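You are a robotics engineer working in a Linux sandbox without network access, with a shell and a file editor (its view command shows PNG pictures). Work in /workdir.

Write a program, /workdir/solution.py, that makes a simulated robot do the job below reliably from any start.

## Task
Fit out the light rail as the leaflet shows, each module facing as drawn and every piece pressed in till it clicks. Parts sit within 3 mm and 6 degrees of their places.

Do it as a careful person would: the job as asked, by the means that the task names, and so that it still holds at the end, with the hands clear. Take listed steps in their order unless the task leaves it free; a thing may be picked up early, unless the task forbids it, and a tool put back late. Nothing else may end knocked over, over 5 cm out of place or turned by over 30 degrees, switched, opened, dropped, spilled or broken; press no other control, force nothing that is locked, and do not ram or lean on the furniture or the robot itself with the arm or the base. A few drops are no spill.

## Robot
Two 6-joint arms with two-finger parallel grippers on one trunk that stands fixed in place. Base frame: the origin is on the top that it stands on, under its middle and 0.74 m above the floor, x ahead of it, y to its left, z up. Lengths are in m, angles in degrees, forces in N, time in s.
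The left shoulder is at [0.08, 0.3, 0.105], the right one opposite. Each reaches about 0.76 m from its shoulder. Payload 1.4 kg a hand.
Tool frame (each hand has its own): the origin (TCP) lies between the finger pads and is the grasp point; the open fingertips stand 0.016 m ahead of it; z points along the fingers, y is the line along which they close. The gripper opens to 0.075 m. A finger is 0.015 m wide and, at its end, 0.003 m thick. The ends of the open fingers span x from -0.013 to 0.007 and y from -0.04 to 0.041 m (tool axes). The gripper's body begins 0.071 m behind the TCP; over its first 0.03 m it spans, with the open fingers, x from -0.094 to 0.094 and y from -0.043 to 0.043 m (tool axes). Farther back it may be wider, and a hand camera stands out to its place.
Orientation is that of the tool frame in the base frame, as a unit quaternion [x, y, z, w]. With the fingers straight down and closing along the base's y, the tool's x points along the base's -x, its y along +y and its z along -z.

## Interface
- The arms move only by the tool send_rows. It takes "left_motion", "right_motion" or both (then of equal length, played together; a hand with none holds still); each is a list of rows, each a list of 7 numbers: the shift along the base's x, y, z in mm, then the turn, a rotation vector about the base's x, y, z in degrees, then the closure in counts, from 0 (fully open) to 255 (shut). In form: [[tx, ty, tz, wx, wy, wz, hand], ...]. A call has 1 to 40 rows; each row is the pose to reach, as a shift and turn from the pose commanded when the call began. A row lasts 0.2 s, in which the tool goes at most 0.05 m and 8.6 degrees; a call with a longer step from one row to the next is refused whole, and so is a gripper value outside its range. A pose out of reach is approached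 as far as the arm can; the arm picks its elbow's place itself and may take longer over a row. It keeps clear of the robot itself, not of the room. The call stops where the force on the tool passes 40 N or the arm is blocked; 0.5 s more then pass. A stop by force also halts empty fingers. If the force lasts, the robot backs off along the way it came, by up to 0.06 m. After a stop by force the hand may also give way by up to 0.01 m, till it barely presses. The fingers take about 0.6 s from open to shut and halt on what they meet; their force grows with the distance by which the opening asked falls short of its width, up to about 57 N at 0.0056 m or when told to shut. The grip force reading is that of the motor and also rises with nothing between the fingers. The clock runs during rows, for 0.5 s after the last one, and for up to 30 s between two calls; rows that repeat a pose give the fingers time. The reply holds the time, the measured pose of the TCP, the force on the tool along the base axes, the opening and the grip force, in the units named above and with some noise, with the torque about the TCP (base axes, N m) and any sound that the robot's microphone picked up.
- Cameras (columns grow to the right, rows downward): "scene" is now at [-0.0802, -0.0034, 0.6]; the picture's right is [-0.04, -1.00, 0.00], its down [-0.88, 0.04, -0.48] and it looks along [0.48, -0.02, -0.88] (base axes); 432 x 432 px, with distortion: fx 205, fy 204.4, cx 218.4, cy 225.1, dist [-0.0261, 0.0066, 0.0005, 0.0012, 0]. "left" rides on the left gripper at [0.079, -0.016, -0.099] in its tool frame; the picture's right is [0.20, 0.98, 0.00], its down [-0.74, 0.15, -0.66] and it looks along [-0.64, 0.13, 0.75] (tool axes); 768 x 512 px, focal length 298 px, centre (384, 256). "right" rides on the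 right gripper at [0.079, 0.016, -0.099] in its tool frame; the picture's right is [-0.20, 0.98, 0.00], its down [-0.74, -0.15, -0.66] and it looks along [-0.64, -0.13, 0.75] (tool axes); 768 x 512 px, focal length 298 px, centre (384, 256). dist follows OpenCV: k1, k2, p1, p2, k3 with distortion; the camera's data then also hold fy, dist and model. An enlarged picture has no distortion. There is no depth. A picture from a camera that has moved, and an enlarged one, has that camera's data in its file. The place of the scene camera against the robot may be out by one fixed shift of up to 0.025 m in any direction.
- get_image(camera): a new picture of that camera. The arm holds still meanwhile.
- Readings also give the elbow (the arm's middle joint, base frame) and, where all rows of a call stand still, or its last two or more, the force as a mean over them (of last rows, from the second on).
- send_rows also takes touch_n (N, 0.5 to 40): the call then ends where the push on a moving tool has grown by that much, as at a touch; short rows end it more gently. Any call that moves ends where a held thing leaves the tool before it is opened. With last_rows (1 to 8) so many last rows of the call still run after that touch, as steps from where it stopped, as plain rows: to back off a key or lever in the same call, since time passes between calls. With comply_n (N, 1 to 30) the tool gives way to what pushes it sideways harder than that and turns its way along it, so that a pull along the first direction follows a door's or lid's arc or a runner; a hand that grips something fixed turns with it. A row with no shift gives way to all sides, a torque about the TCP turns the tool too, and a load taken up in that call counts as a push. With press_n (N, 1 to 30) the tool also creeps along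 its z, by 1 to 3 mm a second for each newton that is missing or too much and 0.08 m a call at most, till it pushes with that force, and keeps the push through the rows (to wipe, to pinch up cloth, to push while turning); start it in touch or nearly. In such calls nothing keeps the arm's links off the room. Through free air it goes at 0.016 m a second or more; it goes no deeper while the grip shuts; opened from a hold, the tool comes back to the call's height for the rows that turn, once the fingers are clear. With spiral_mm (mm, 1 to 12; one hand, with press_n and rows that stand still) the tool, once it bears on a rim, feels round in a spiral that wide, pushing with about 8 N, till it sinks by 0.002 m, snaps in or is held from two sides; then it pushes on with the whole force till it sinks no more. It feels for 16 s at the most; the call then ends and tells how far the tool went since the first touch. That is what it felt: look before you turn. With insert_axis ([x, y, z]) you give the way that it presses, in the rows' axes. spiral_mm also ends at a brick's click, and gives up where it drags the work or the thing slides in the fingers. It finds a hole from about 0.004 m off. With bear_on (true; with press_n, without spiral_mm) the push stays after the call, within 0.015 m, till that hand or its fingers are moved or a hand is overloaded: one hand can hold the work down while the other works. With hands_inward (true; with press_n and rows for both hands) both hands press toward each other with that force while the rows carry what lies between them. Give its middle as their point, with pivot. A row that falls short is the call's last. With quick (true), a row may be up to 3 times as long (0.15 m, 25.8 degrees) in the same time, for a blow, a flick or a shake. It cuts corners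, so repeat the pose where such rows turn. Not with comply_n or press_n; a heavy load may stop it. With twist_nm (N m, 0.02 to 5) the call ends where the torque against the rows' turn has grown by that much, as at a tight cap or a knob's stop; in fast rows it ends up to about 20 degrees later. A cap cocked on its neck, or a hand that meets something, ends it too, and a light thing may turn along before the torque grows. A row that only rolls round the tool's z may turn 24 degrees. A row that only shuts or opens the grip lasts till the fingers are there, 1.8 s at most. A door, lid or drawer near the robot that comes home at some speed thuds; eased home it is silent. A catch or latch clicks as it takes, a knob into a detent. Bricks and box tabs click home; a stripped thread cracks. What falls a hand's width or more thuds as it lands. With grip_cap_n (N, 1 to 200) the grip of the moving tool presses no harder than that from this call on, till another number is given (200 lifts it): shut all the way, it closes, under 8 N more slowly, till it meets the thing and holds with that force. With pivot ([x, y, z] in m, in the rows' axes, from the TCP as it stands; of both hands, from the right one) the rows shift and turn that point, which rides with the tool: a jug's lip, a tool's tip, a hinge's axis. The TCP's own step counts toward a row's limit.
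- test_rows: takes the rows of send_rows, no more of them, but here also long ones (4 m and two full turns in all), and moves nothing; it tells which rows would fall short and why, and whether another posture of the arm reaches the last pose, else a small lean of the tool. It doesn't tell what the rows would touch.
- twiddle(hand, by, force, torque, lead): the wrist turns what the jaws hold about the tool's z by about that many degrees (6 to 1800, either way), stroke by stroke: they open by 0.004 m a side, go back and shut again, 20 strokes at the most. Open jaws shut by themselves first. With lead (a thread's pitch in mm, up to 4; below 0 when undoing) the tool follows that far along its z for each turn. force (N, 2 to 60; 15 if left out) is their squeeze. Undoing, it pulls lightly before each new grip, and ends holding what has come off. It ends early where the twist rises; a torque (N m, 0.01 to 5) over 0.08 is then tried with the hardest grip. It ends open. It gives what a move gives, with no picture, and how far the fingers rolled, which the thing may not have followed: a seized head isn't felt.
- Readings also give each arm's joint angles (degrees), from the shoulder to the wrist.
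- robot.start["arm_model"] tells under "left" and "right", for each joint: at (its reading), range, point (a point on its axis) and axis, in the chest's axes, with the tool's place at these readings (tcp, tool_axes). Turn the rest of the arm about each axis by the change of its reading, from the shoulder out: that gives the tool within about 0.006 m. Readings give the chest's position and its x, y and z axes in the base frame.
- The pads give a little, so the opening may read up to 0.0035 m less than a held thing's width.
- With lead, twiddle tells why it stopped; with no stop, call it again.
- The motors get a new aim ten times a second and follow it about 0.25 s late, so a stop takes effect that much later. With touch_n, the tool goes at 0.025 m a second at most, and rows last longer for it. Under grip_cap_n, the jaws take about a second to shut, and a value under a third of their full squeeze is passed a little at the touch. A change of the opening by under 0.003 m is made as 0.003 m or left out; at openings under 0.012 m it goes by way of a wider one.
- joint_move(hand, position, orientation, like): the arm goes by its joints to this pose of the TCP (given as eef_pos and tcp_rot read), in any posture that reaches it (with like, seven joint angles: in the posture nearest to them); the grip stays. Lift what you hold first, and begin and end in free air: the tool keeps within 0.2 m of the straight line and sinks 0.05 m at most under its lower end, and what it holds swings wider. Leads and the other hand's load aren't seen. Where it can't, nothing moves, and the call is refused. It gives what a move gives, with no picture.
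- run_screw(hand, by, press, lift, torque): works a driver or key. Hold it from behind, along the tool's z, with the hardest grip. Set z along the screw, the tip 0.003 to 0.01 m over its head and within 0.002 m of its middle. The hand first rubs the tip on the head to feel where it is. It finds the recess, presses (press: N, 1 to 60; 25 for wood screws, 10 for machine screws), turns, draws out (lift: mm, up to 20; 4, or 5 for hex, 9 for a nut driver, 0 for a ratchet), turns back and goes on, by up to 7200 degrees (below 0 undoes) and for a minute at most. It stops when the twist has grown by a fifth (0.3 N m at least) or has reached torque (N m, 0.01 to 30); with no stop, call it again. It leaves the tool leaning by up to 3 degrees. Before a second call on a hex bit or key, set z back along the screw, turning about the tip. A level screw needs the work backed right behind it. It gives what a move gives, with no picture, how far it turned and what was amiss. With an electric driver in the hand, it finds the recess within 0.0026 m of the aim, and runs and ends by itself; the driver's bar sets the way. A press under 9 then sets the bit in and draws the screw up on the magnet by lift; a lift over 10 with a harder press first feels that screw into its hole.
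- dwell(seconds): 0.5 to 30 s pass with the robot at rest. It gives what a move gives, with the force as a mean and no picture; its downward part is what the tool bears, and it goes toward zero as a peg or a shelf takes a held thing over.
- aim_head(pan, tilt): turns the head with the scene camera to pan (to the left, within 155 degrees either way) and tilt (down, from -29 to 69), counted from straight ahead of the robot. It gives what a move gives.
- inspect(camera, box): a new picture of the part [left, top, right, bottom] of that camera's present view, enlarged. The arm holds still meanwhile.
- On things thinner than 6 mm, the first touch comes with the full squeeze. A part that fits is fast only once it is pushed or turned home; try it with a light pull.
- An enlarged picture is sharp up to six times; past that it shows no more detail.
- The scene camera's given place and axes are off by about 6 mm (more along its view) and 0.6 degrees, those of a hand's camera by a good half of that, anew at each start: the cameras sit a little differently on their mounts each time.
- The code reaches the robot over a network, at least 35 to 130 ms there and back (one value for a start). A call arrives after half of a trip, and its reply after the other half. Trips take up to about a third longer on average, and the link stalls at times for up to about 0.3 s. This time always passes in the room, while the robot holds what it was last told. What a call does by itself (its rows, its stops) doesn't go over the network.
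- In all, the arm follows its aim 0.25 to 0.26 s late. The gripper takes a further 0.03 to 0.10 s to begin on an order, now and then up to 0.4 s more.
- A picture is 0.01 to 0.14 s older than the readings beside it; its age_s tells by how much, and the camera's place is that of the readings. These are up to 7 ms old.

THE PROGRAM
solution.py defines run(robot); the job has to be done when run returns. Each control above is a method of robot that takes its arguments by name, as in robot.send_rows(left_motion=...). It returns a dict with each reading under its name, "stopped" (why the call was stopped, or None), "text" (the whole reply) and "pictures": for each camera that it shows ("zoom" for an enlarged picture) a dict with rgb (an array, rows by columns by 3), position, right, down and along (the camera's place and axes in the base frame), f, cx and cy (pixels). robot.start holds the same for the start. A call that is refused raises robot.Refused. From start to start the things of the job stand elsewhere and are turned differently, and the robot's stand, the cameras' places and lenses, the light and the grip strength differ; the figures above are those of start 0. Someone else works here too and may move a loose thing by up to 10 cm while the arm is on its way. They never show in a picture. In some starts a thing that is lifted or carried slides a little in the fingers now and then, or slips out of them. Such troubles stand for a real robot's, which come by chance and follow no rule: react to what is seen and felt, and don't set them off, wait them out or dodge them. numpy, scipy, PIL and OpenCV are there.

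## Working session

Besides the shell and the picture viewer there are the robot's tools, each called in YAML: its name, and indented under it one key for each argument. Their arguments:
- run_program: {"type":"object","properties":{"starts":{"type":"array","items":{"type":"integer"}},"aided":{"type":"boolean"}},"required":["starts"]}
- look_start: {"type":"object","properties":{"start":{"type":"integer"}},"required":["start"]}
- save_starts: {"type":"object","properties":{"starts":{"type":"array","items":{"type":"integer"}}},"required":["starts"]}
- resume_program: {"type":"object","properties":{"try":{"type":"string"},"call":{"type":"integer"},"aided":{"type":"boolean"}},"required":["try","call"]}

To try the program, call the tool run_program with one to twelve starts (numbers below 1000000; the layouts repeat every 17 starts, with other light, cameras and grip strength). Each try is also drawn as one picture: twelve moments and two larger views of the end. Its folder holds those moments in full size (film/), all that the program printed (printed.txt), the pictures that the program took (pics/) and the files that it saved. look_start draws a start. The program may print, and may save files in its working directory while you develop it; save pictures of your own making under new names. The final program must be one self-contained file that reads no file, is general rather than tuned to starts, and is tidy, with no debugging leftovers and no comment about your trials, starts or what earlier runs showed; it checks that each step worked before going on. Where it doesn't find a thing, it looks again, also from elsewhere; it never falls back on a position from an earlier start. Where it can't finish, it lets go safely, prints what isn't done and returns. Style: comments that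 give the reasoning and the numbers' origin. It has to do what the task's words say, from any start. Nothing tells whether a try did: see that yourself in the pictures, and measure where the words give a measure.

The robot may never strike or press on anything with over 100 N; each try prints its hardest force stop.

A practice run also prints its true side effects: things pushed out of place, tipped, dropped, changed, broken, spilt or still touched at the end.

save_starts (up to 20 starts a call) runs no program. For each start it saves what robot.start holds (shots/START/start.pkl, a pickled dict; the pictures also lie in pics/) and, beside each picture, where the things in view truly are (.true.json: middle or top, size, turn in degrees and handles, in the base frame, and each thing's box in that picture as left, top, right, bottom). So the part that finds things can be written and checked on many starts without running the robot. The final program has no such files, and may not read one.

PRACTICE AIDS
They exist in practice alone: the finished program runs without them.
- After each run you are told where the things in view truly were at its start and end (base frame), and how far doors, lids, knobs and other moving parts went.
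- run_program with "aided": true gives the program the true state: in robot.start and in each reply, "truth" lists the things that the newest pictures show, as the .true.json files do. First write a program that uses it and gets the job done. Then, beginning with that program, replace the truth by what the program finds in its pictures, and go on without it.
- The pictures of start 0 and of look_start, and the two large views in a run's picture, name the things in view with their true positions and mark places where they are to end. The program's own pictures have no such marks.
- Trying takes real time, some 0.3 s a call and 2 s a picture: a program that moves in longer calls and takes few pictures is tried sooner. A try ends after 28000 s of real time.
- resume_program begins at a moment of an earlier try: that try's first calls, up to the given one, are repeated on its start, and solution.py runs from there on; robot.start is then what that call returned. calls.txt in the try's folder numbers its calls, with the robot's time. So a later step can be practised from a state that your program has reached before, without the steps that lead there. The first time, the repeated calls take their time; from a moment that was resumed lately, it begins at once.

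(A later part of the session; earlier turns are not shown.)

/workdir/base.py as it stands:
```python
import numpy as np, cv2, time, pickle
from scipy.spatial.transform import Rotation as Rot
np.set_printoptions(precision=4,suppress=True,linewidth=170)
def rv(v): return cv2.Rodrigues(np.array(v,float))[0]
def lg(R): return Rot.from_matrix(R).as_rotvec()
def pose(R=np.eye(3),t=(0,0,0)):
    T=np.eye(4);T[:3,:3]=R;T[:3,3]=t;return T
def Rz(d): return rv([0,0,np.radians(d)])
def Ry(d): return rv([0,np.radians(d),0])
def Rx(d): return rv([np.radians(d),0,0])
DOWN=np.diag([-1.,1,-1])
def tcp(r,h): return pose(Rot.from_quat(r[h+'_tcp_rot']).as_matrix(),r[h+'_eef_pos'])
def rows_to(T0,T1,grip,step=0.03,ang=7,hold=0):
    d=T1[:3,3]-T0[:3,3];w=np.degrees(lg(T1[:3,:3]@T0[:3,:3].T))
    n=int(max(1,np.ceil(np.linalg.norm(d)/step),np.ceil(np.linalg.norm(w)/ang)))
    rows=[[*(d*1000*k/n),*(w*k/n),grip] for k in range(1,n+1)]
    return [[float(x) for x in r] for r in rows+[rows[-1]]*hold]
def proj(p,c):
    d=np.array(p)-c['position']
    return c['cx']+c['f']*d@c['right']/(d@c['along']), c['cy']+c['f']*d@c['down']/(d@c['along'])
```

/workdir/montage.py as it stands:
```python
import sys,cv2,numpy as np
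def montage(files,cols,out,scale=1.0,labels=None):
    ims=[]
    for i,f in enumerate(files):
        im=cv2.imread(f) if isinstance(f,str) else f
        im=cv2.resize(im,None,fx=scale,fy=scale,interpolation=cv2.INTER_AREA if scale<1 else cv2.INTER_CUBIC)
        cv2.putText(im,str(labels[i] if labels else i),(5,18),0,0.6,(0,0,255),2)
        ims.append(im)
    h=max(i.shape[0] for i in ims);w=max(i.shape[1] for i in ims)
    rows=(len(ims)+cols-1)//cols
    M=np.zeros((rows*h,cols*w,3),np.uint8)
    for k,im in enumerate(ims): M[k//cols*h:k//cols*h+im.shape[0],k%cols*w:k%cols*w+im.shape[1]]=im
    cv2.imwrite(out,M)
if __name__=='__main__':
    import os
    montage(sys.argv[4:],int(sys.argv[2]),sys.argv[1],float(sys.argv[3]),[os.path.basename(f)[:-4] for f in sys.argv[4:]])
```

```bash
cd /workdir/runs/004_start6/pics; ls; python3 /workdir/montage.py /workdir/v/m1.png 3 1.3 002_zoom.png 004_zoom.png 006_zoom.png;  python3 /workdir/montage.py /workdir/v/m2.png 2 1 007_zoom.png 008_zoom.png 009_zoom.png 010_zoom.png
```

```text
000_left.json
000_left.png
000_right.json
000_right.png
000_scene.json
000_scene.png
006_scene.json
006_scene.png
007_zoom.json
007_zoom.png
011_scene.json
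011_scene.png
012_zoom.json
012_zoom.png
017_scene.json
017_scene.png
018_zoom.json
018_zoom.png
019_zoom.json
019_zoom.png
020_zoom.json
020_zoom.png
021_zoom.json
021_zoom.png
022_zoom.json
022_zoom.png[ WARN:0@0.012] global loadsave.cpp:275 findDecoder imread_('002_zoom.png'): can't open/read file: check file path/integrity
Traceback (most recent call last):
  File "/workdir/montage.py", line 16, in <module>
    montage(sys.argv[4:],int(sys.argv[2]),sys.argv[1],float(sys.argv[3]),[os.path.basename(f)[:-4] for f in sys.argv[4:]])
    ~~~~~~~^^^^^^^^^^^^^^^^^^^^^^^^^^^^^^^^^^^^^^^^^^^^^^^^^^^^^^^^^^^^^^^^^^^^^^^^^^^^^^^^^^^^^^^^^^^^^^^^^^^^^^^^^^^^^^^
  File "/workdir/montage.py", line 6, in montage
    im=cv2.resize(im,None,fx=scale,fy=scale,interpolation=cv2.INTER_AREA if scale<1 else cv2.INTER_CUBIC)
cv2.error: OpenCV(4.12.0) /io/opencv/modules/imgproc/src/resize.cpp:4208: error: (-215:Assertion failed) !ssize.empty() in function 'resize'

[ WARN:0@0.015] global loadsave.cpp:275 findDecoder imread_('008_zoom.png'): can't open/read file: check file path/integrity
Traceback (most recent call last):
  File "/workdir/montage.py", line 16, in <module>
    montage(sys.argv[4:],int(sys.argv[2]),sys.argv[1],float(sys.argv[3]),[os.path.basename(f)[:-4] for f in sys.argv[4:]])
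    ~~~~~~~^^^^^^^^^^^^^^^^^^^^^^^^^^^^^^^^^^^^^^^^^^^^^^^^^^^^^^^^^^^^^^^^^^^^^^^^^^^^^^^^^^^^^^^^^^^^^^^^^^^^^^^^^^^^^^^
  File "/workdir/montage.py", line 6, in montage
    im=cv2.resize(im,None,fx=scale,fy=scale,interpolation=cv2.INTER_AREA if scale<1 else cv2.INTER_CUBIC)
cv2.error: OpenCV(4.12.0) /io/opencv/modules/imgproc/src/resize.cpp:4208: error: (-215:Assertion failed) !ssize.empty() in function 'resize'
```

View /workdir/v/m1.png

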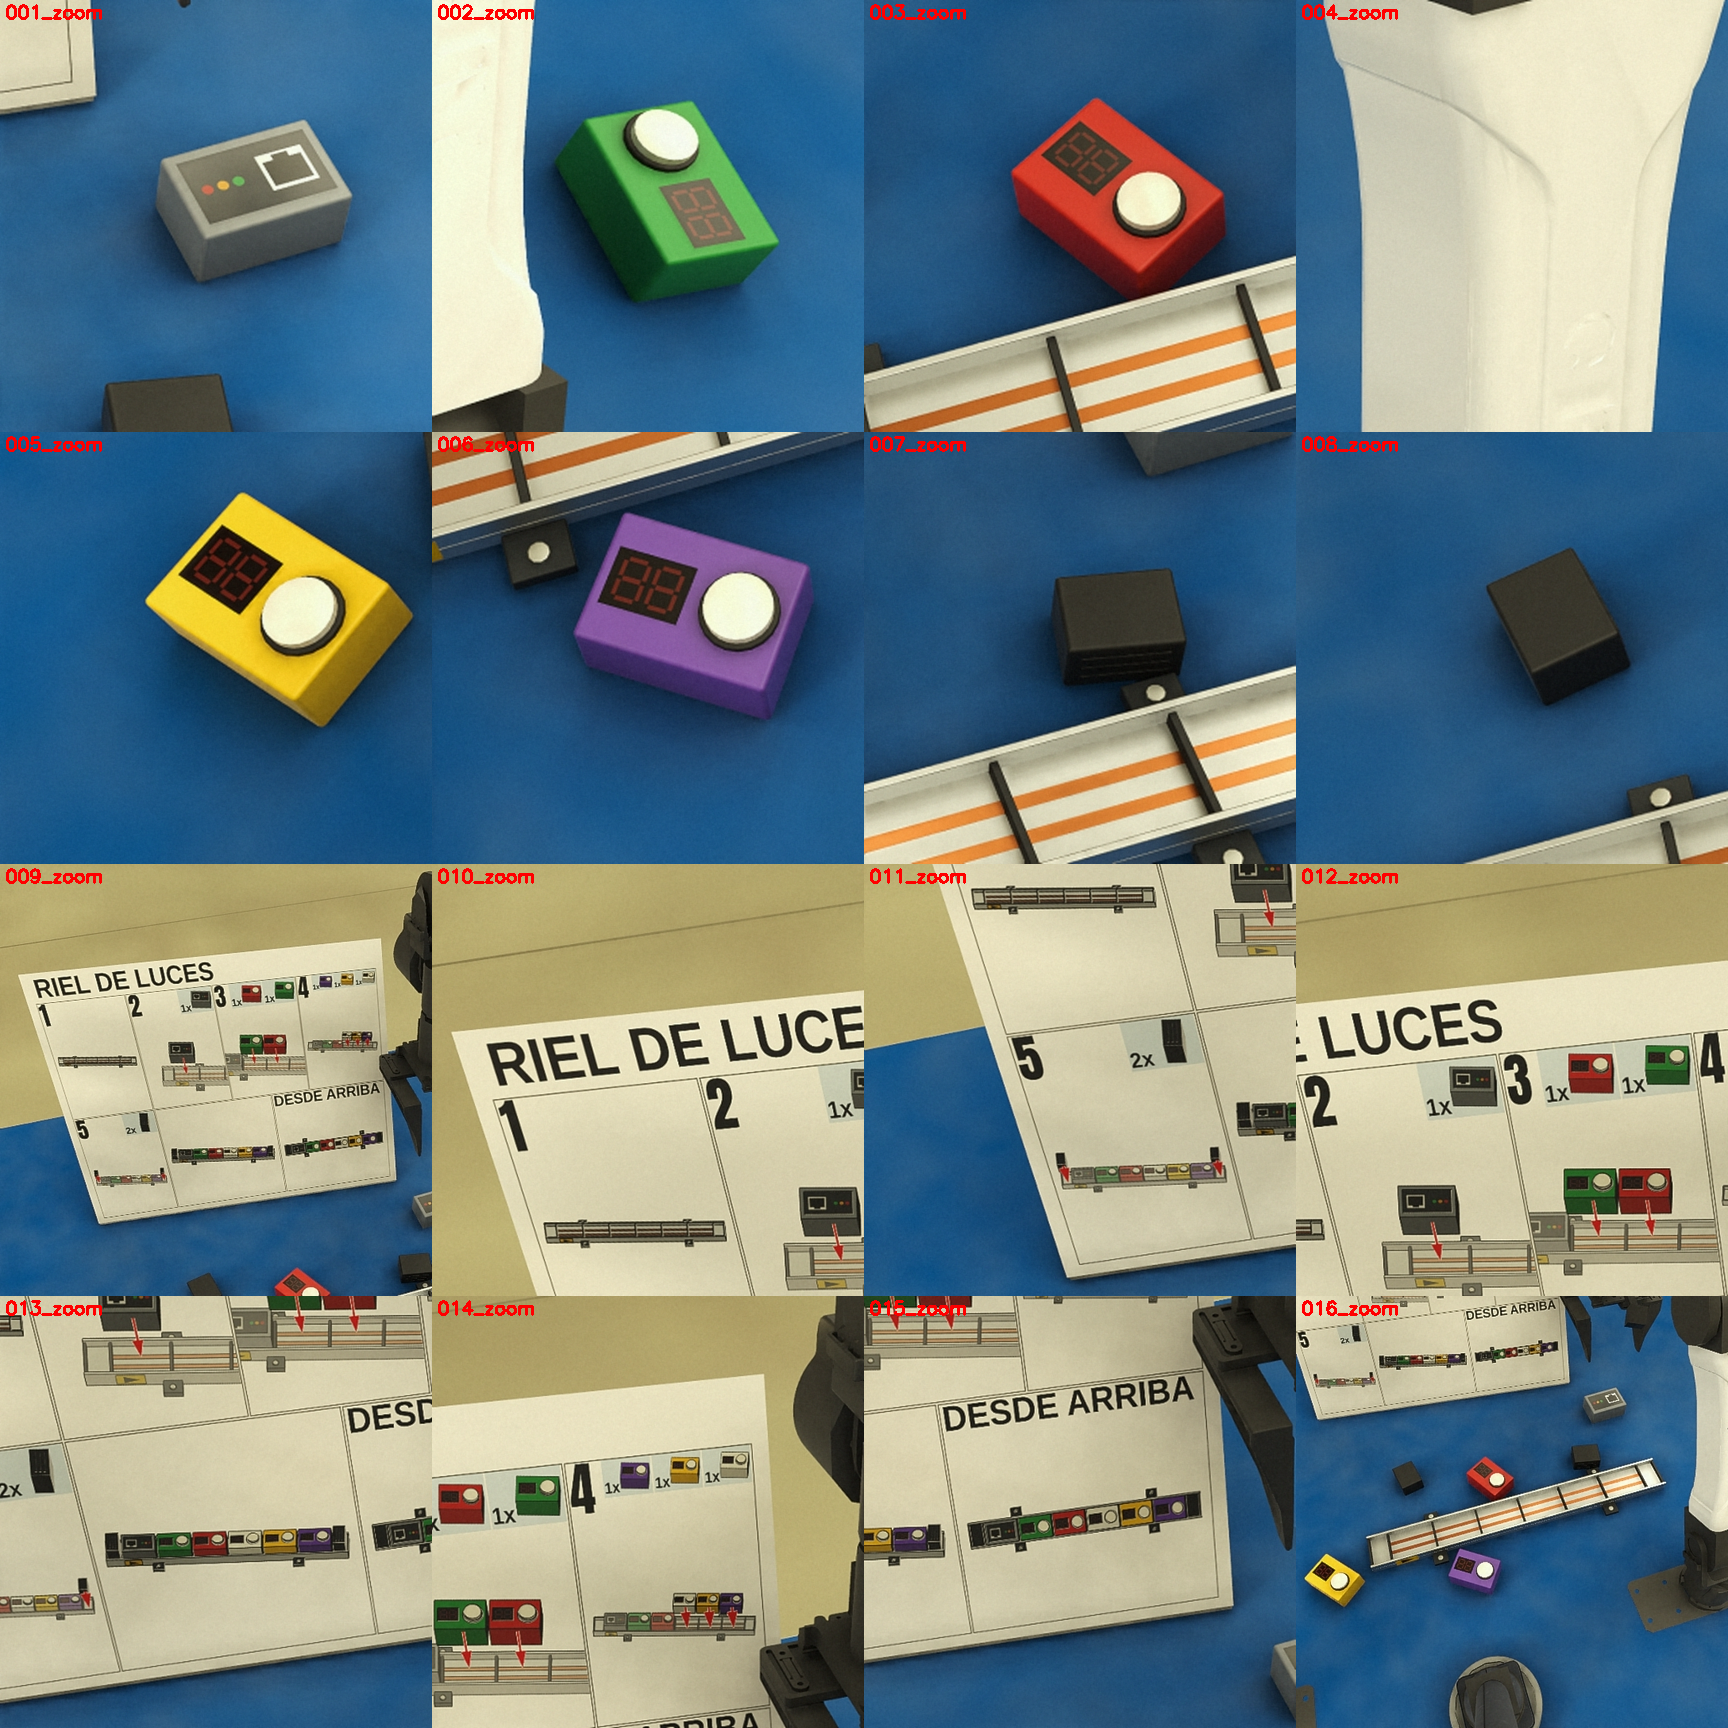

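View /workdir/v/m2.png

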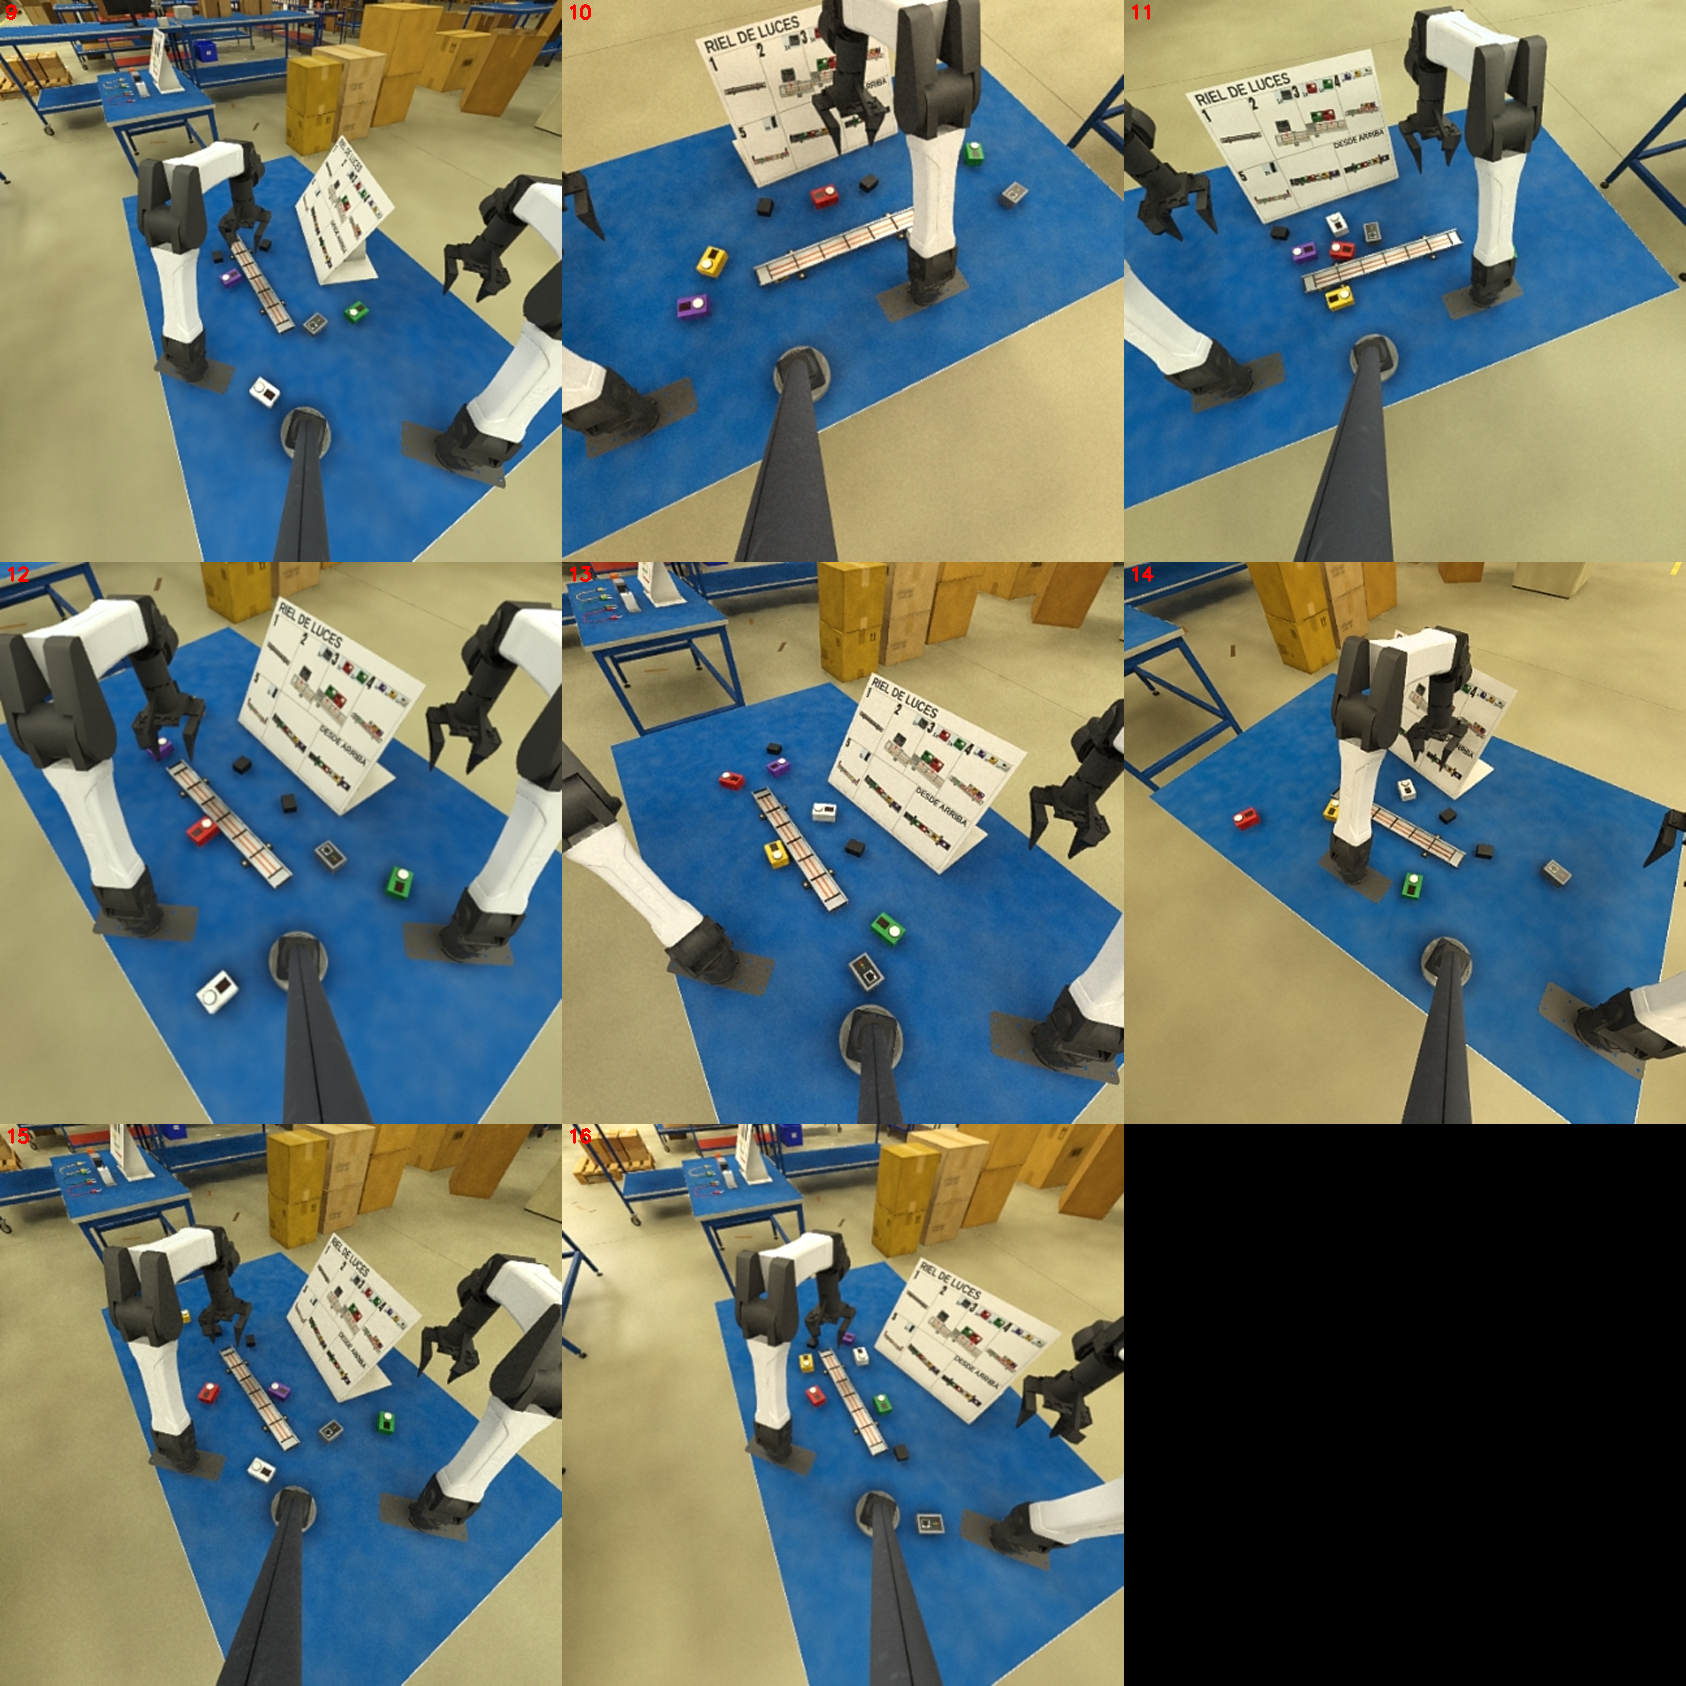

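```bash
cd /workdir/runs/004_start6/pics; rm /workdir/v/*; python3 /workdir/montage.py /workdir/v/m1.png 3 1.2 007_zoom.png 012_zoom.png 018_zoom.png;  python3 /workdir/montage.py /workdir/v/m2.png 2 0.8 019_zoom.png 020_zoom.png 021_zoom.png 022_zoom.png
```

```text
(no output)
```

View /workdir/v/m1.png

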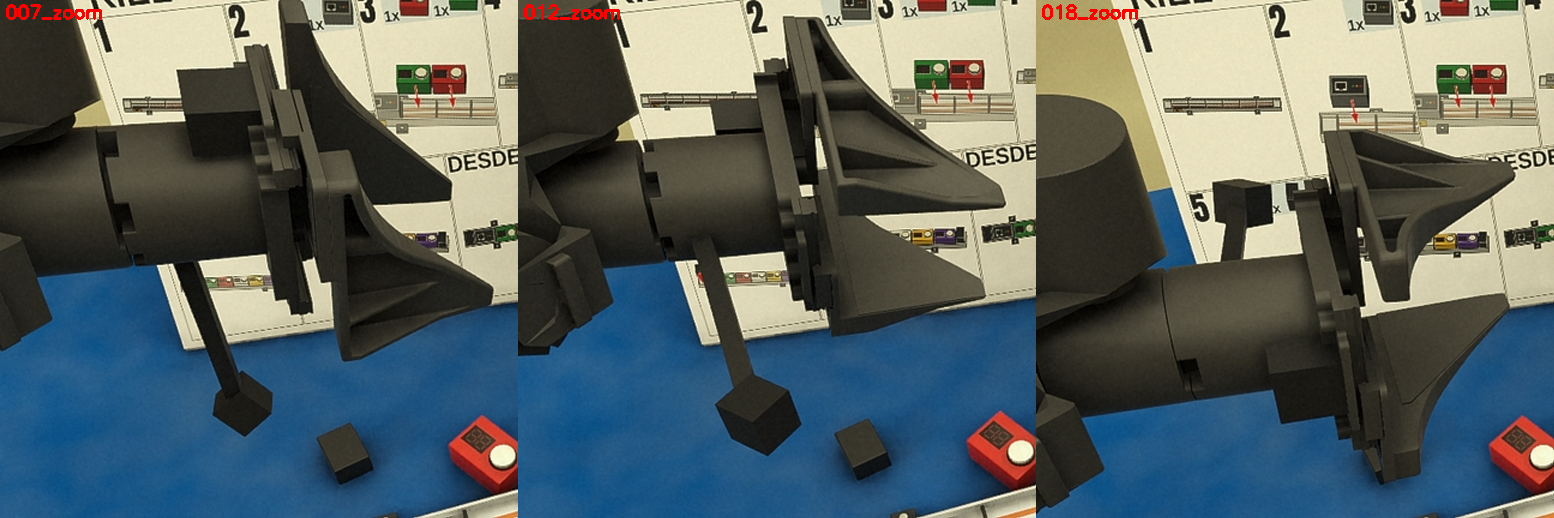

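View /workdir/v/m2.png

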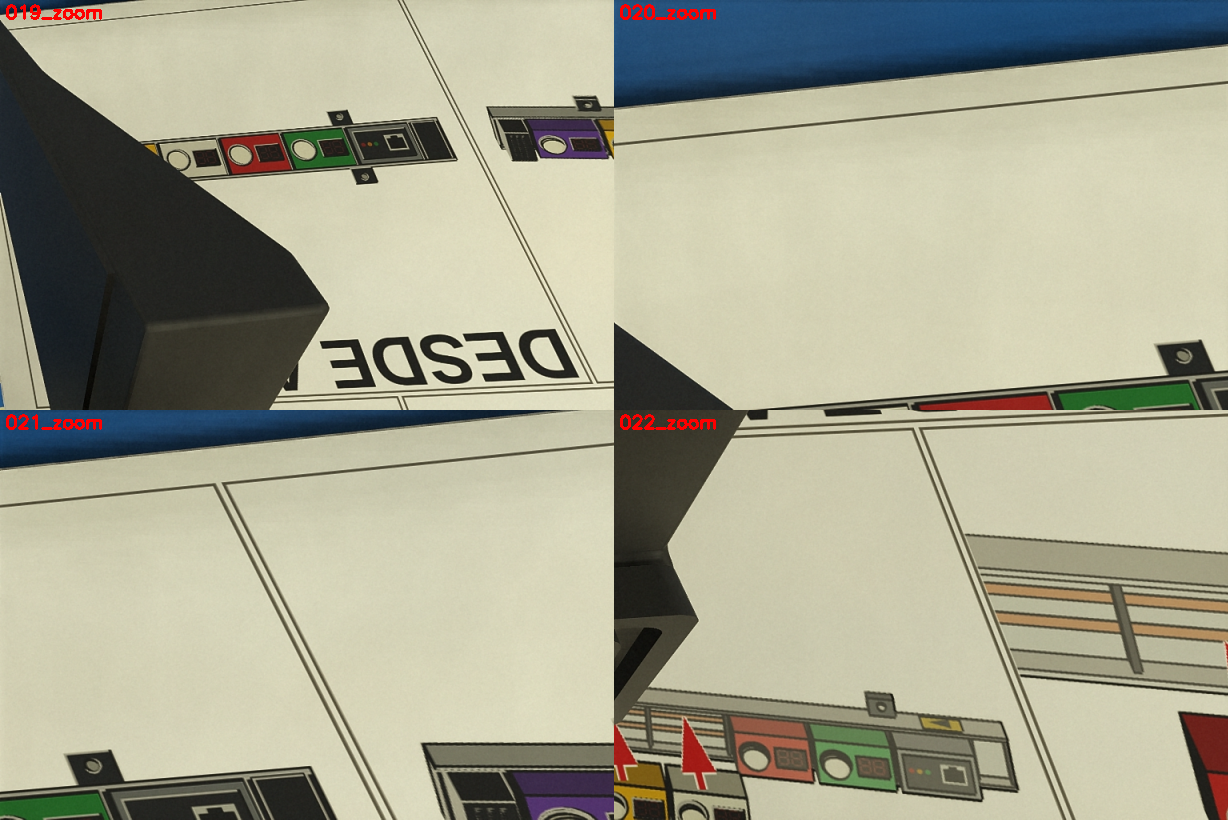

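```bash
cd /workdir; cat > exp.py <<'E'
def run(robot):
    r=robot.start
    def go(h,T,grip=0,**k):
        nonlocal r
        r=robot.send_rows(**{h+'_motion':rows_to(tcp(r,h),T,grip,**k)})
    go('left',pose(DOWN,[0.33,0.2,0.16]))
    robot.aim_head(pan=0,tilt=60)
    C=robot.get_image(camera='scene')['pictures']['scene']['position']
    p=np.array([0.2,0.0,0.2])
    v=p+[0,0.07,0]-C;v/=np.linalg.norm(v)
    z=np.array([0,-1.,0]);z-=v*(z@v);z/=np.linalg.norm(z)
    out=[]
    for i,(roll,grip) in enumerate(((0,0),(90,0),(-90,0),(0,120),(45,0),(-45,0))):
        R=np.c_[v,np.cross(z,v),z]@Rz(roll)
        T=pose(R,p+R[:,0]*0.044)
        for k in range(3): go('left',T,grip)
        c=robot.get_image(camera='scene')['pictures']['scene']
        u,w=proj((tcp(r,'left')@[-0.02,0,-0.08,1])[:3],c)
        c=robot.inspect(camera='scene',box=[int(u-60),int(w-60),int(u+60),int(w+60)])['pictures']['zoom']
        out.append((c,tcp(r,'left'),r['left_gripper_width'],robot.get_image(camera='left')['pictures']['left']))
        print(r['left_joint angles'],r['left_gripper_width'])
    pickle.dump(out,open('grip.pkl','wb'))
E
cat base.py exp.py > solution.py
```

```text
(no output)
```

run_program:
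  starts: [12]
  aided: true

```text
start 12: the program ran to its end; ended at 35 s after 39 calls; force stops 0; side effects: none; picture: runs/005_start12/film.png
truly, at the start (base frame, m): feed module middle [0.221, -0.057, 0.013], turned -138.0 degrees; green light module middle [0.17, -0.197, 0.016], turned -19.0 degrees; red light module middle [0.264, 0.224, 0.016], turned -38.0 degrees; white light module middle [-0.059, 0.134, 0.016], turned 137.0 degrees; yellow light module middle [0.681, 0.337, 0.016], turned -141.0 degrees; purple light module middle [0.51, 0.389, 0.016], turned -35.0 degrees; end cap middle [0.471, 0.166, 0.011], turned 56.0 degrees; end cap middle [0.358, 0.04, 0.011], turned 105.0 degrees; light rail leaflet middle [0.557, -0.009, 0.133], turned -138.0 degrees
truly, at the end (base frame, m): feed module middle [0.221, -0.057, 0.013], turned -138.0 degrees; green light module middle [0.17, -0.197, 0.016], turned -19.0 degrees; red light module middle [0.264, 0.224, 0.016], turned -38.0 degrees; white light module middle [-0.059, 0.134, 0.016], turned 137.0 degrees; yellow light module middle [0.681, 0.337, 0.016], turned -141.0 degrees; purple light module middle [0.51, 0.389, 0.016], turned -35.0 degrees; end cap middle [0.471, 0.166, 0.011], turned 56.0 degrees; light rail leaflet middle [0.557, -0.009, 0.133], turned -138.0 degrees
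[47.1, -32.0, 0.0, 158.7, -27.9, 51.9, -40.5] 0.0752
[49.3, -32.5, 0.0, 160.3, -31.8, 54.5, -115.1] 0.0752
[46.7, -31.8, 0.0, 158.7, -28.1, 51.5, 49.7] 0.0752
[46.9, -31.7, 0.0, 158.8, -28.7, 51.7, -40.2] 0.04
[46.9, -31.9, 0.0, 159.0, -28.6, 52.1, -85.2] 0.0752
[46.9, -31.9, 0.0, 159.1, -28.6, 51.8, 4.9] 0.0752
```

```bash
cd /workdir; ls runs/005_start12; cat > t.py <<'E'
from base import *
from montage import montage
out=pickle.load(open('runs/005_start12/grip.pkl','rb'))
ims=[]
for i,(c,T,w,_) in enumerate(out[:4]):
    s=1.7
    im=cv2.resize(np.ascontiguousarray(c['rgb'][...,::-1]),None,fx=s,fy=s,interpolation=cv2.INTER_CUBIC)
    im=(255*(im/255.)**0.6).astype(np.uint8)
    def P(a,z):
        p=[-0.02,a,z] if i in(0,3) else [a,0,z]
        u,v=proj((T@[*p,1])[:3],c);return int(u*s),int(v*s)
    for a in np.arange(-0.1,0.121,0.02):
        cv2.line(im,P(a,-0.2),P(a,0.02),(0,255,0) if abs(a)>1e-6 else (0,0,255),1);cv2.putText(im,'%d'%round(a*1000),P(a,0.022),0,0.4,(0,255,255),1)
    for z in np.arange(-0.2,0.021,0.02):
        cv2.line(im,P(-0.1,z),P(0.12,z),(0,255,0) if abs(z)>1e-6 else (0,0,255),1);cv2.putText(im,'%d'%round(z*1000),P(-0.1,z),0,0.4,(0,255,255),1)
    ims.append(im)
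montage(ims,2,'v/m1.png')
E
python3 t.py
```

```text
calls.txt
film
film.png
grip.pkl
pics
printed.txt
solution.py
```

View /workdir/v/m1.png

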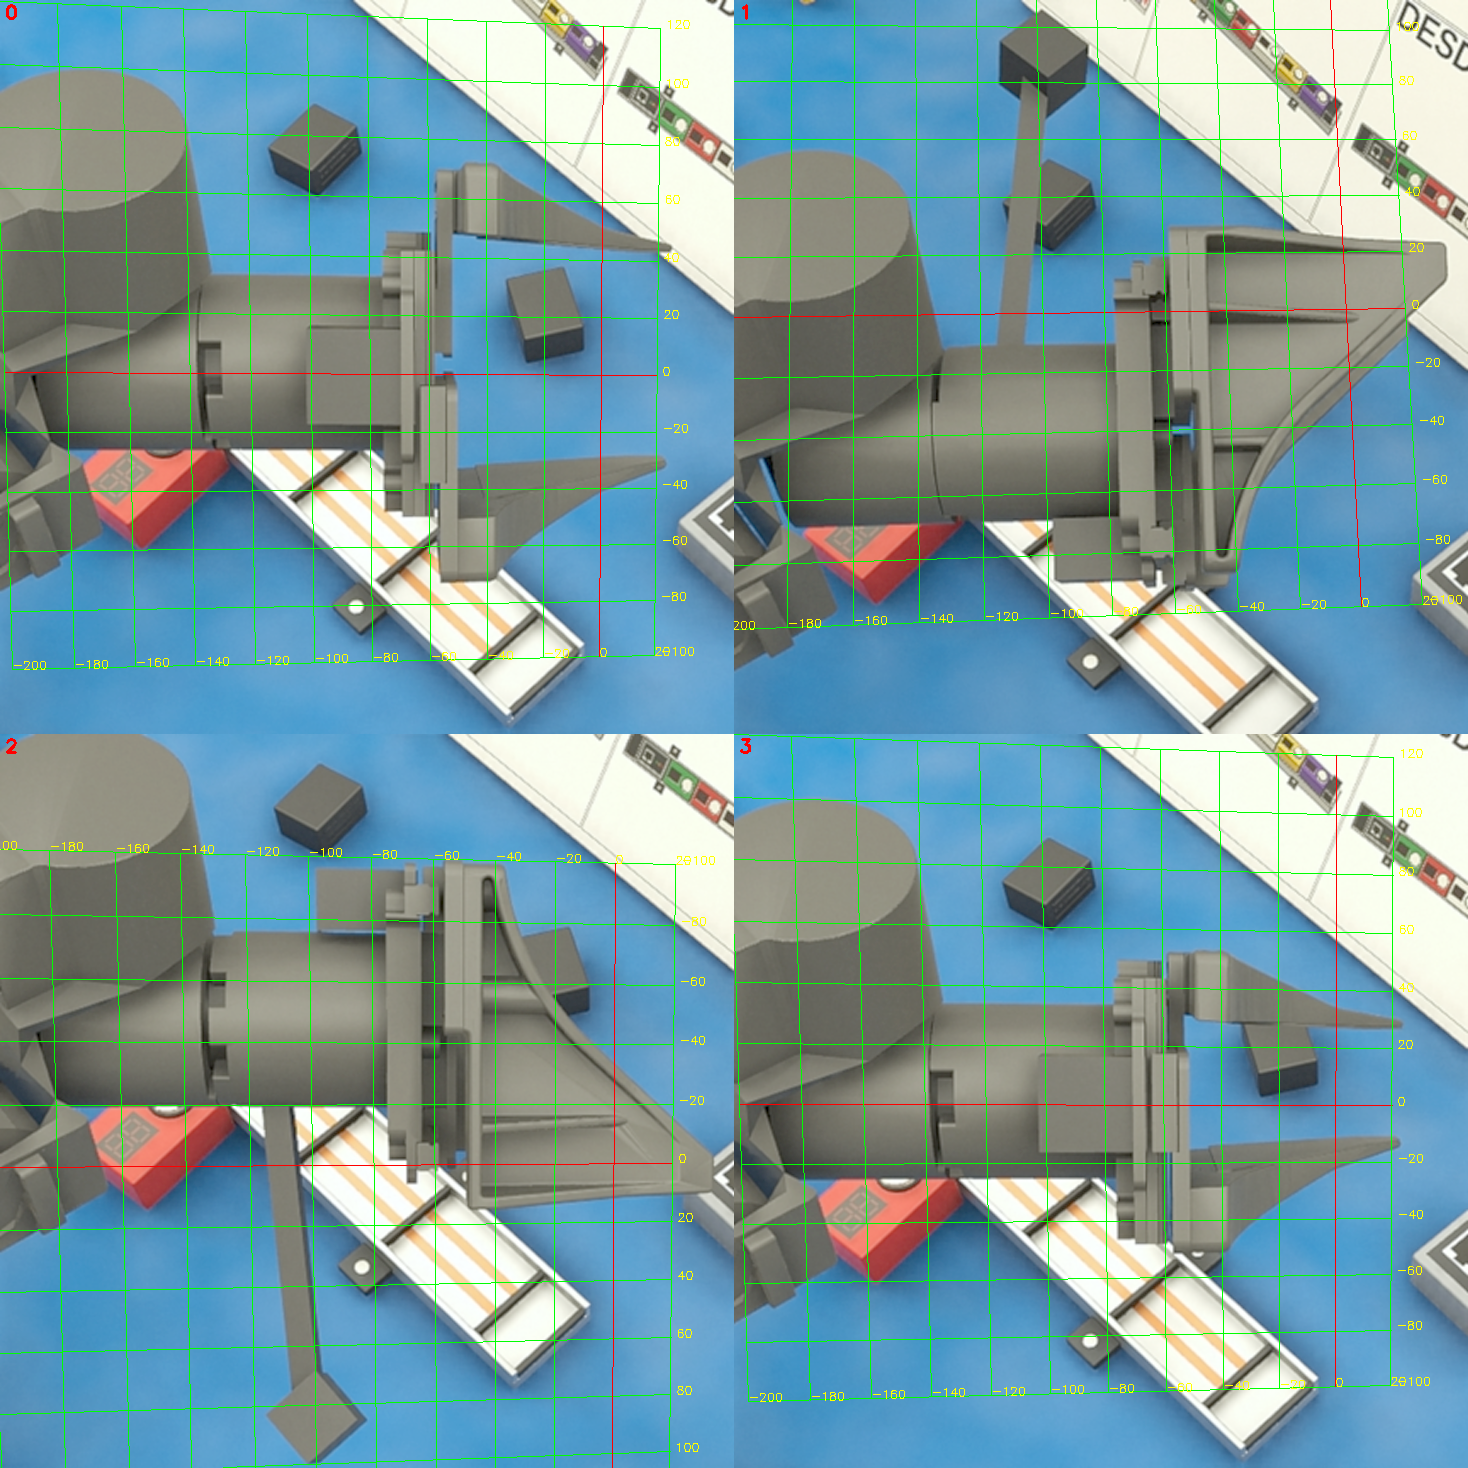

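```bash
cd /workdir
cat > kin.py <<'E'
SIDE={'left':1,'right':-1}
LOW=np.array([-148,-88,2,-88,-88,-118.]);HIGH=np.array([148,118,175,88,88,118.])
def rots(axis,deg):
    a=np.radians(deg);c,s=np.cos(a),np.sin(a)
    R=np.zeros(np.shape(a)+(3,3));i,j=(axis+1)%3,(axis+2)%3
    R[...,axis,axis]=1;R[...,i,i]=c;R[...,j,j]=c;R[...,j,i]=s;R[...,i,j]=-s
    return R
def fk(h,q):
    q=np.asarray(q,float)
    Y=rots(2,q[...,0]);p=np.array([.06,.3*SIDE[h],.105])+Y@[.02,0,0]
    p=p+Y@rots(1,q[...,1])@[0,0,.264]
    p=p+Y@rots(1,q[...,1]+q[...,2]-90)@[.245,0,.06]
    R=Y@rots(1,q[...,1]+q[...,2]+q[...,3]-180)
    p=p+R@[0,0,-.074]
    R=R@rots(0,q[...,4])@rots(2,q[...,5])@DOWN
    T=np.zeros(q.shape[:-1]+(4,4));T[...,:3,:3]=R;T[...,:3,3]=p+R@[.044,0,.1663];T[...,3,3]=1
    return T
def ik(h,T):
    R=T[...,:3,:3];W=T[...,:3,3]-R@[.044,0,.1663]-[.06,.3*SIDE[h],.105]
    yaw=np.degrees(np.arctan2(W[...,1],W[...,0]))
    R=rots(2,-yaw)@R
    side=np.degrees(np.arcsin(np.clip(R[...,1,2],-1,1)));pitch=np.degrees(np.arctan2(-R[...,0,2],-R[...,2,2]))
    R=rots(0,-side)@rots(1,-pitch)@R@DOWN
    roll=np.degrees(np.arctan2(R[...,1,0],R[...,0,0]))
    x=np.hypot(W[...,0],W[...,1])-.02+.074*np.sin(np.radians(pitch));z=W[...,2]+.074*np.cos(np.radians(pitch))
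    a,b=.264,np.hypot(.245,.06)
    with np.errstate(invalid='ignore'): bend=np.arccos((x*x+z*z-a*a-b*b)/(2*a*b))
    q2=np.degrees(np.arctan2(x,z)-np.arctan2(b*np.sin(bend),a+b*np.cos(bend)))
    q3=np.degrees(bend+np.arctan2(.06,.245))
    return np.stack([yaw,q2,q3,pitch+180-q2-q3,side,roll],-1)
def joints(r,h):
    j=r[h+'_joint angles'];s=SIDE[h]
    return np.array([-s*j[0],j[1],j[3],j[4],s*(j[5]-90),s*j[6]])
E
cat > t.py <<'E'
exec(open('base.py').read());exec(open('kin.py').read())
for s in (0,2,13):
    r=pickle.load(open(f'shots/{s}/start.pkl','rb'))
    for h in SIDE:
        q=joints(r,h);T=tcp(r,h);print(q,ik(h,T),(fk(h,q)-T)[:3,3])
print(fk('left',[-45.7,-15.5,112.5,6.9,46.7-90,-9.6]), ik('left',fk('left',[-45.7,-15.5,112.5,6.9,46.7-90,-9.6])))
E
python3 t.py
cat > exp.py <<'E'
def run(robot):
    r=robot.start;h='left'
    log=[]
    def go(T,grip=0,**k):
        nonlocal r
        r=robot.send_rows(**{h+'_motion':rows_to(tcp(r,h),T,grip,**k)})
    T=pose(Rz(20)@DOWN,[0.36,0.24,0.10])
    r=robot.joint_move(hand=h,position=list(T[:3,3]),orientation=list(Rot.from_matrix(T[:3,:3]).as_quat()))
    print(r['text'])
    C=T.copy()
    def show(tag):
        M=tcp(r,h);log.append((tag,C.copy(),{k:v for k,v in r.items() if k!='pictures'}))
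        print(tag,'meas-T',((M-T)[:3,3]*1000).round(1),'meas-cmd',((M-C)[:3,3]*1000).round(1),'q-qc',(ik(h,M)-ik(h,C)).round(2),r[h+'_ft_force'])
    show('jm')
    r=robot.dwell(seconds=3);show('dwell')
    for ax in range(3):
        for d in [10]+[-1]*12+[2]*6+[-10]:
            row=[0.]*7;row[ax]=d
            r=robot.send_rows(left_motion=[row]);C[ax,3]+=d/1000;show(f'{ax} {d}')
        r=robot.dwell(seconds=2);show('dwell')
    pickle.dump(log,open('log.pkl','wb'))
E
cat base.py kin.py exp.py > solution.py
```

```text
[-0.5 25.2 77.8 78.1 -0.5  0.7] [-0.5067 25.2665 77.7623 78.112  -0.4707  0.7312] [-0.0001 -0.      0.0002]
[ 0.6 23.9 73.6 81.6  0.5 -0.6] [ 0.585  23.8327 73.6099 81.5215  0.4478 -0.589 ] [-0.0003  0.0002 -0.0003]
[-0.5 25.3 76.4 79.1 -0.4  0.7] [-0.403  25.3592 76.2891 79.2638 -0.4675  0.743 ] [ 0.0002 -0.0003 -0.0002]
[-51.7   3.4 102.6  73.7  -0.7  51.5] [-51.7078   3.3849 102.6067  73.6832  -0.6965  51.4806] [-0.  0. -0.]
[ 62.1  21.7  82.   75.8   0.4 -61.8] [ 62.1193  21.7867  81.9125  75.9029   0.4717 -61.7772] [ 0.0003 -0.0001  0.0001]
[ 0.5 26.3 73.8 81.6  0.6 -0.6] [ 0.4819 26.3271 73.718  81.6682  0.589  -0.5876] [-0.      0.0001 -0.0002]
[[-0.001   1.      0.0026  0.2502]
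 [ 0.1748  0.0027 -0.9846 -0.0505]
 [-0.9846 -0.0006 -0.1748  0.2989]
 [ 0.      0.      0.      1.    ]] [-45.7 -15.5 112.5   6.9 -43.3  -9.6]
```

run_program:
  starts: [12]
  aided: true

```text
start 12: the program ran to its end; ended at 58 s after 65 calls; force stops 0; side effects: none; picture: runs/006_start12/film.png
truly, at the start (base frame, m): feed module middle [0.221, -0.057, 0.013], turned -138.0 degrees; green light module middle [0.17, -0.197, 0.016], turned -19.0 degrees; red light module middle [0.264, 0.224, 0.016], turned -38.0 degrees; white light module middle [-0.059, 0.134, 0.016], turned 137.0 degrees; yellow light module middle [0.681, 0.337, 0.016], turned -141.0 degrees; purple light module middle [0.51, 0.389, 0.016], turned -35.0 degrees; end cap middle [0.471, 0.166, 0.011], turned 56.0 degrees; end cap middle [0.358, 0.04, 0.011], turned 105.0 degrees; light rail leaflet middle [0.557, -0.009, 0.133], turned -138.0 degrees
truly, at the end (base frame, m): feed module middle [0.221, -0.057, 0.013], turned -138.0 degrees; green light module middle [0.17, -0.197, 0.016], turned -19.0 degrees; red light module middle [0.264, 0.224, 0.016], turned -38.0 degrees; white light module middle [-0.059, 0.134, 0.016], turned 137.0 degrees; yellow light module middle [0.681, 0.337, 0.016], turned -141.0 degrees; purple light module middle [0.51, 0.389, 0.016], turned -35.0 degrees; end cap middle [0.471, 0.166, 0.011], turned 56.0 degrees; end cap middle [0.358, 0.04, 0.011], turned 105.0 degrees; light rail leaflet middle [0.557, -0.009, 0.133], turned -138.0 degrees
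T [-0.1  1.7 -1.9] meas-cmd [-0.1  1.7 -1.9] q-qc [ 0.42  0.44 -0.04  0.11 -0.28 -0.38] [1.3, 0.7, 0.6]
2 10 meas-T [-0.7  1.3  4.4] meas-cmd [-0.7  1.3 -5.6] q-qc [ 0.31  0.59  0.65 -0.48 -0.24 -0.38] [0.6, 0.1, -0.4]
2 -1 meas-T [-0.5  1.3  4.3] meas-cmd [-0.5  1.3 -4.7] q-qc [ 0.31  0.52  0.52 -0.38 -0.2  -0.27] [-0.7, 0.5, -1.4]
2 -1 meas-T [-0.3  1.3  4.3] meas-cmd [-0.3  1.3 -3.7] q-qc [ 0.31  0.55  0.25 -0.15 -0.2  -0.28] [-1.0, 0.3, 0.3]
2 -1 meas-T [-0.2  1.2  4.3] meas-cmd [-0.2  1.2 -2.7] q-qc [ 0.35  0.54  0.05  0.04 -0.31 -0.31] [0.6, -0.5, 0.4]
2 -1 meas-T [-0.3  1.1  4.1] meas-cmd [-0.3  1.1 -1.9] q-qc [ 0.31  0.41  0.01  0.09 -0.28 -0.28] [0.2, 0.5, 0.5]
2 -1 meas-T [-0.1  1.1  4.1] meas-cmd [-0.1  1.1 -0.9] q-qc [ 0.32  0.44 -0.26  0.33 -0.28 -0.28] [1.5, -0.1, 0.4]
2 -1 meas-T [0.2 1.  3.7] meas-cmd [ 0.2  1.  -0.3] q-qc [ 0.29  0.4  -0.36  0.37 -0.25 -0.26] [1.1, 0.0, 1.2]
2 -1 meas-T [0.4 0.9 3.5] meas-cmd [0.4 0.9 0.5] q-qc [ 0.28  0.43 -0.59  0.56 -0.25 -0.24] [1.1, -0.6, 1.0]
2 -1 meas-T [-0.4  1.2  1.4] meas-cmd [-0.4  1.2 -0.6] q-qc [ 0.33  0.37 -0.23  0.38 -0.28 -0.29] [1.5, -0.5, 0.4]
2 -1 meas-T [-0.4  1.   0.6] meas-cmd [-0.4  1.  -0.4] q-qc [ 0.3   0.37 -0.28  0.43 -0.28 -0.26] [1.9, 0.0, 1.3]
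2 -1 meas-T [-0.2  0.9  0.3] meas-cmd [-0.2  0.9  0.3] q-qc [ 0.27  0.3  -0.38  0.48 -0.25 -0.23] [1.7, 0.1, 0.8]
2 -1 meas-T [-0.2  1.  -1.1] meas-cmd [-0.2  1.  -0.1] q-qc [ 0.27  0.32 -0.3   0.39 -0.24 -0.35] [1.2, 0.3, 1.1]
2 -1 meas-T [-0.1  0.8 -2.2] meas-cmd [-0.1  0.8 -0.2] q-qc [ 0.24  0.34 -0.32  0.38 -0.25 -0.32] [2.0, -0.6, 0.0]
2 2 meas-T [-0.3  1.  -2.1] meas-cmd [-0.3  1.  -2.1] q-qc [ 0.3   0.42  0.04  0.05 -0.28 -0.26] [-0.9, 0.3, -0.3]
2 2 meas-T [-0.6  0.9 -1.8] meas-cmd [-0.6  0.9 -3.8] q-qc [ 0.26  0.39  0.46 -0.34 -0.28 -0.34] [1.3, 0.5, -0.1]
2 2 meas-T [-0.8  1.  -0.8] meas-cmd [-0.8  1.  -4.8] q-qc [ 0.24  0.49  0.58 -0.41 -0.2  -0.32] [-0.8, 0.1, -0.4]
2 2 meas-T [-0.7  0.9  1.5] meas-cmd [-0.7  0.9 -4.5] q-qc [ 0.22  0.5   0.5  -0.34 -0.2  -0.3 ] [-0.8, 0.0, -0.5]
2 2 meas-T [-0.2  0.8  3.5] meas-cmd [-0.2  0.8 -4.5] q-qc [ 0.25  0.47  0.52 -0.48 -0.28 -0.33] [-1.3, -0.5, -0.6]
2 2 meas-T [-1.   1.1  5.1] meas-cmd [-1.   1.1 -4.9] q-qc [ 0.25  0.42  0.69 -0.46 -0.2  -0.33] [0.6, 0.8, -1.2]
2 -10 meas-T [0.7 0.9 0.4] meas-cmd [0.7 0.9 0.4] q-qc [ 0.32  0.36 -0.5   0.39 -0.32 -0.29] [2.1, -1.2, 0.8]
dwell meas-T [ 0.1  1.  -0.1] meas-cmd [ 0.1  1.  -0.1] q-qc [ 0.33  0.35 -0.34  0.36 -0.35 -0.41] [1.5, 0.2, 0.2]
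```

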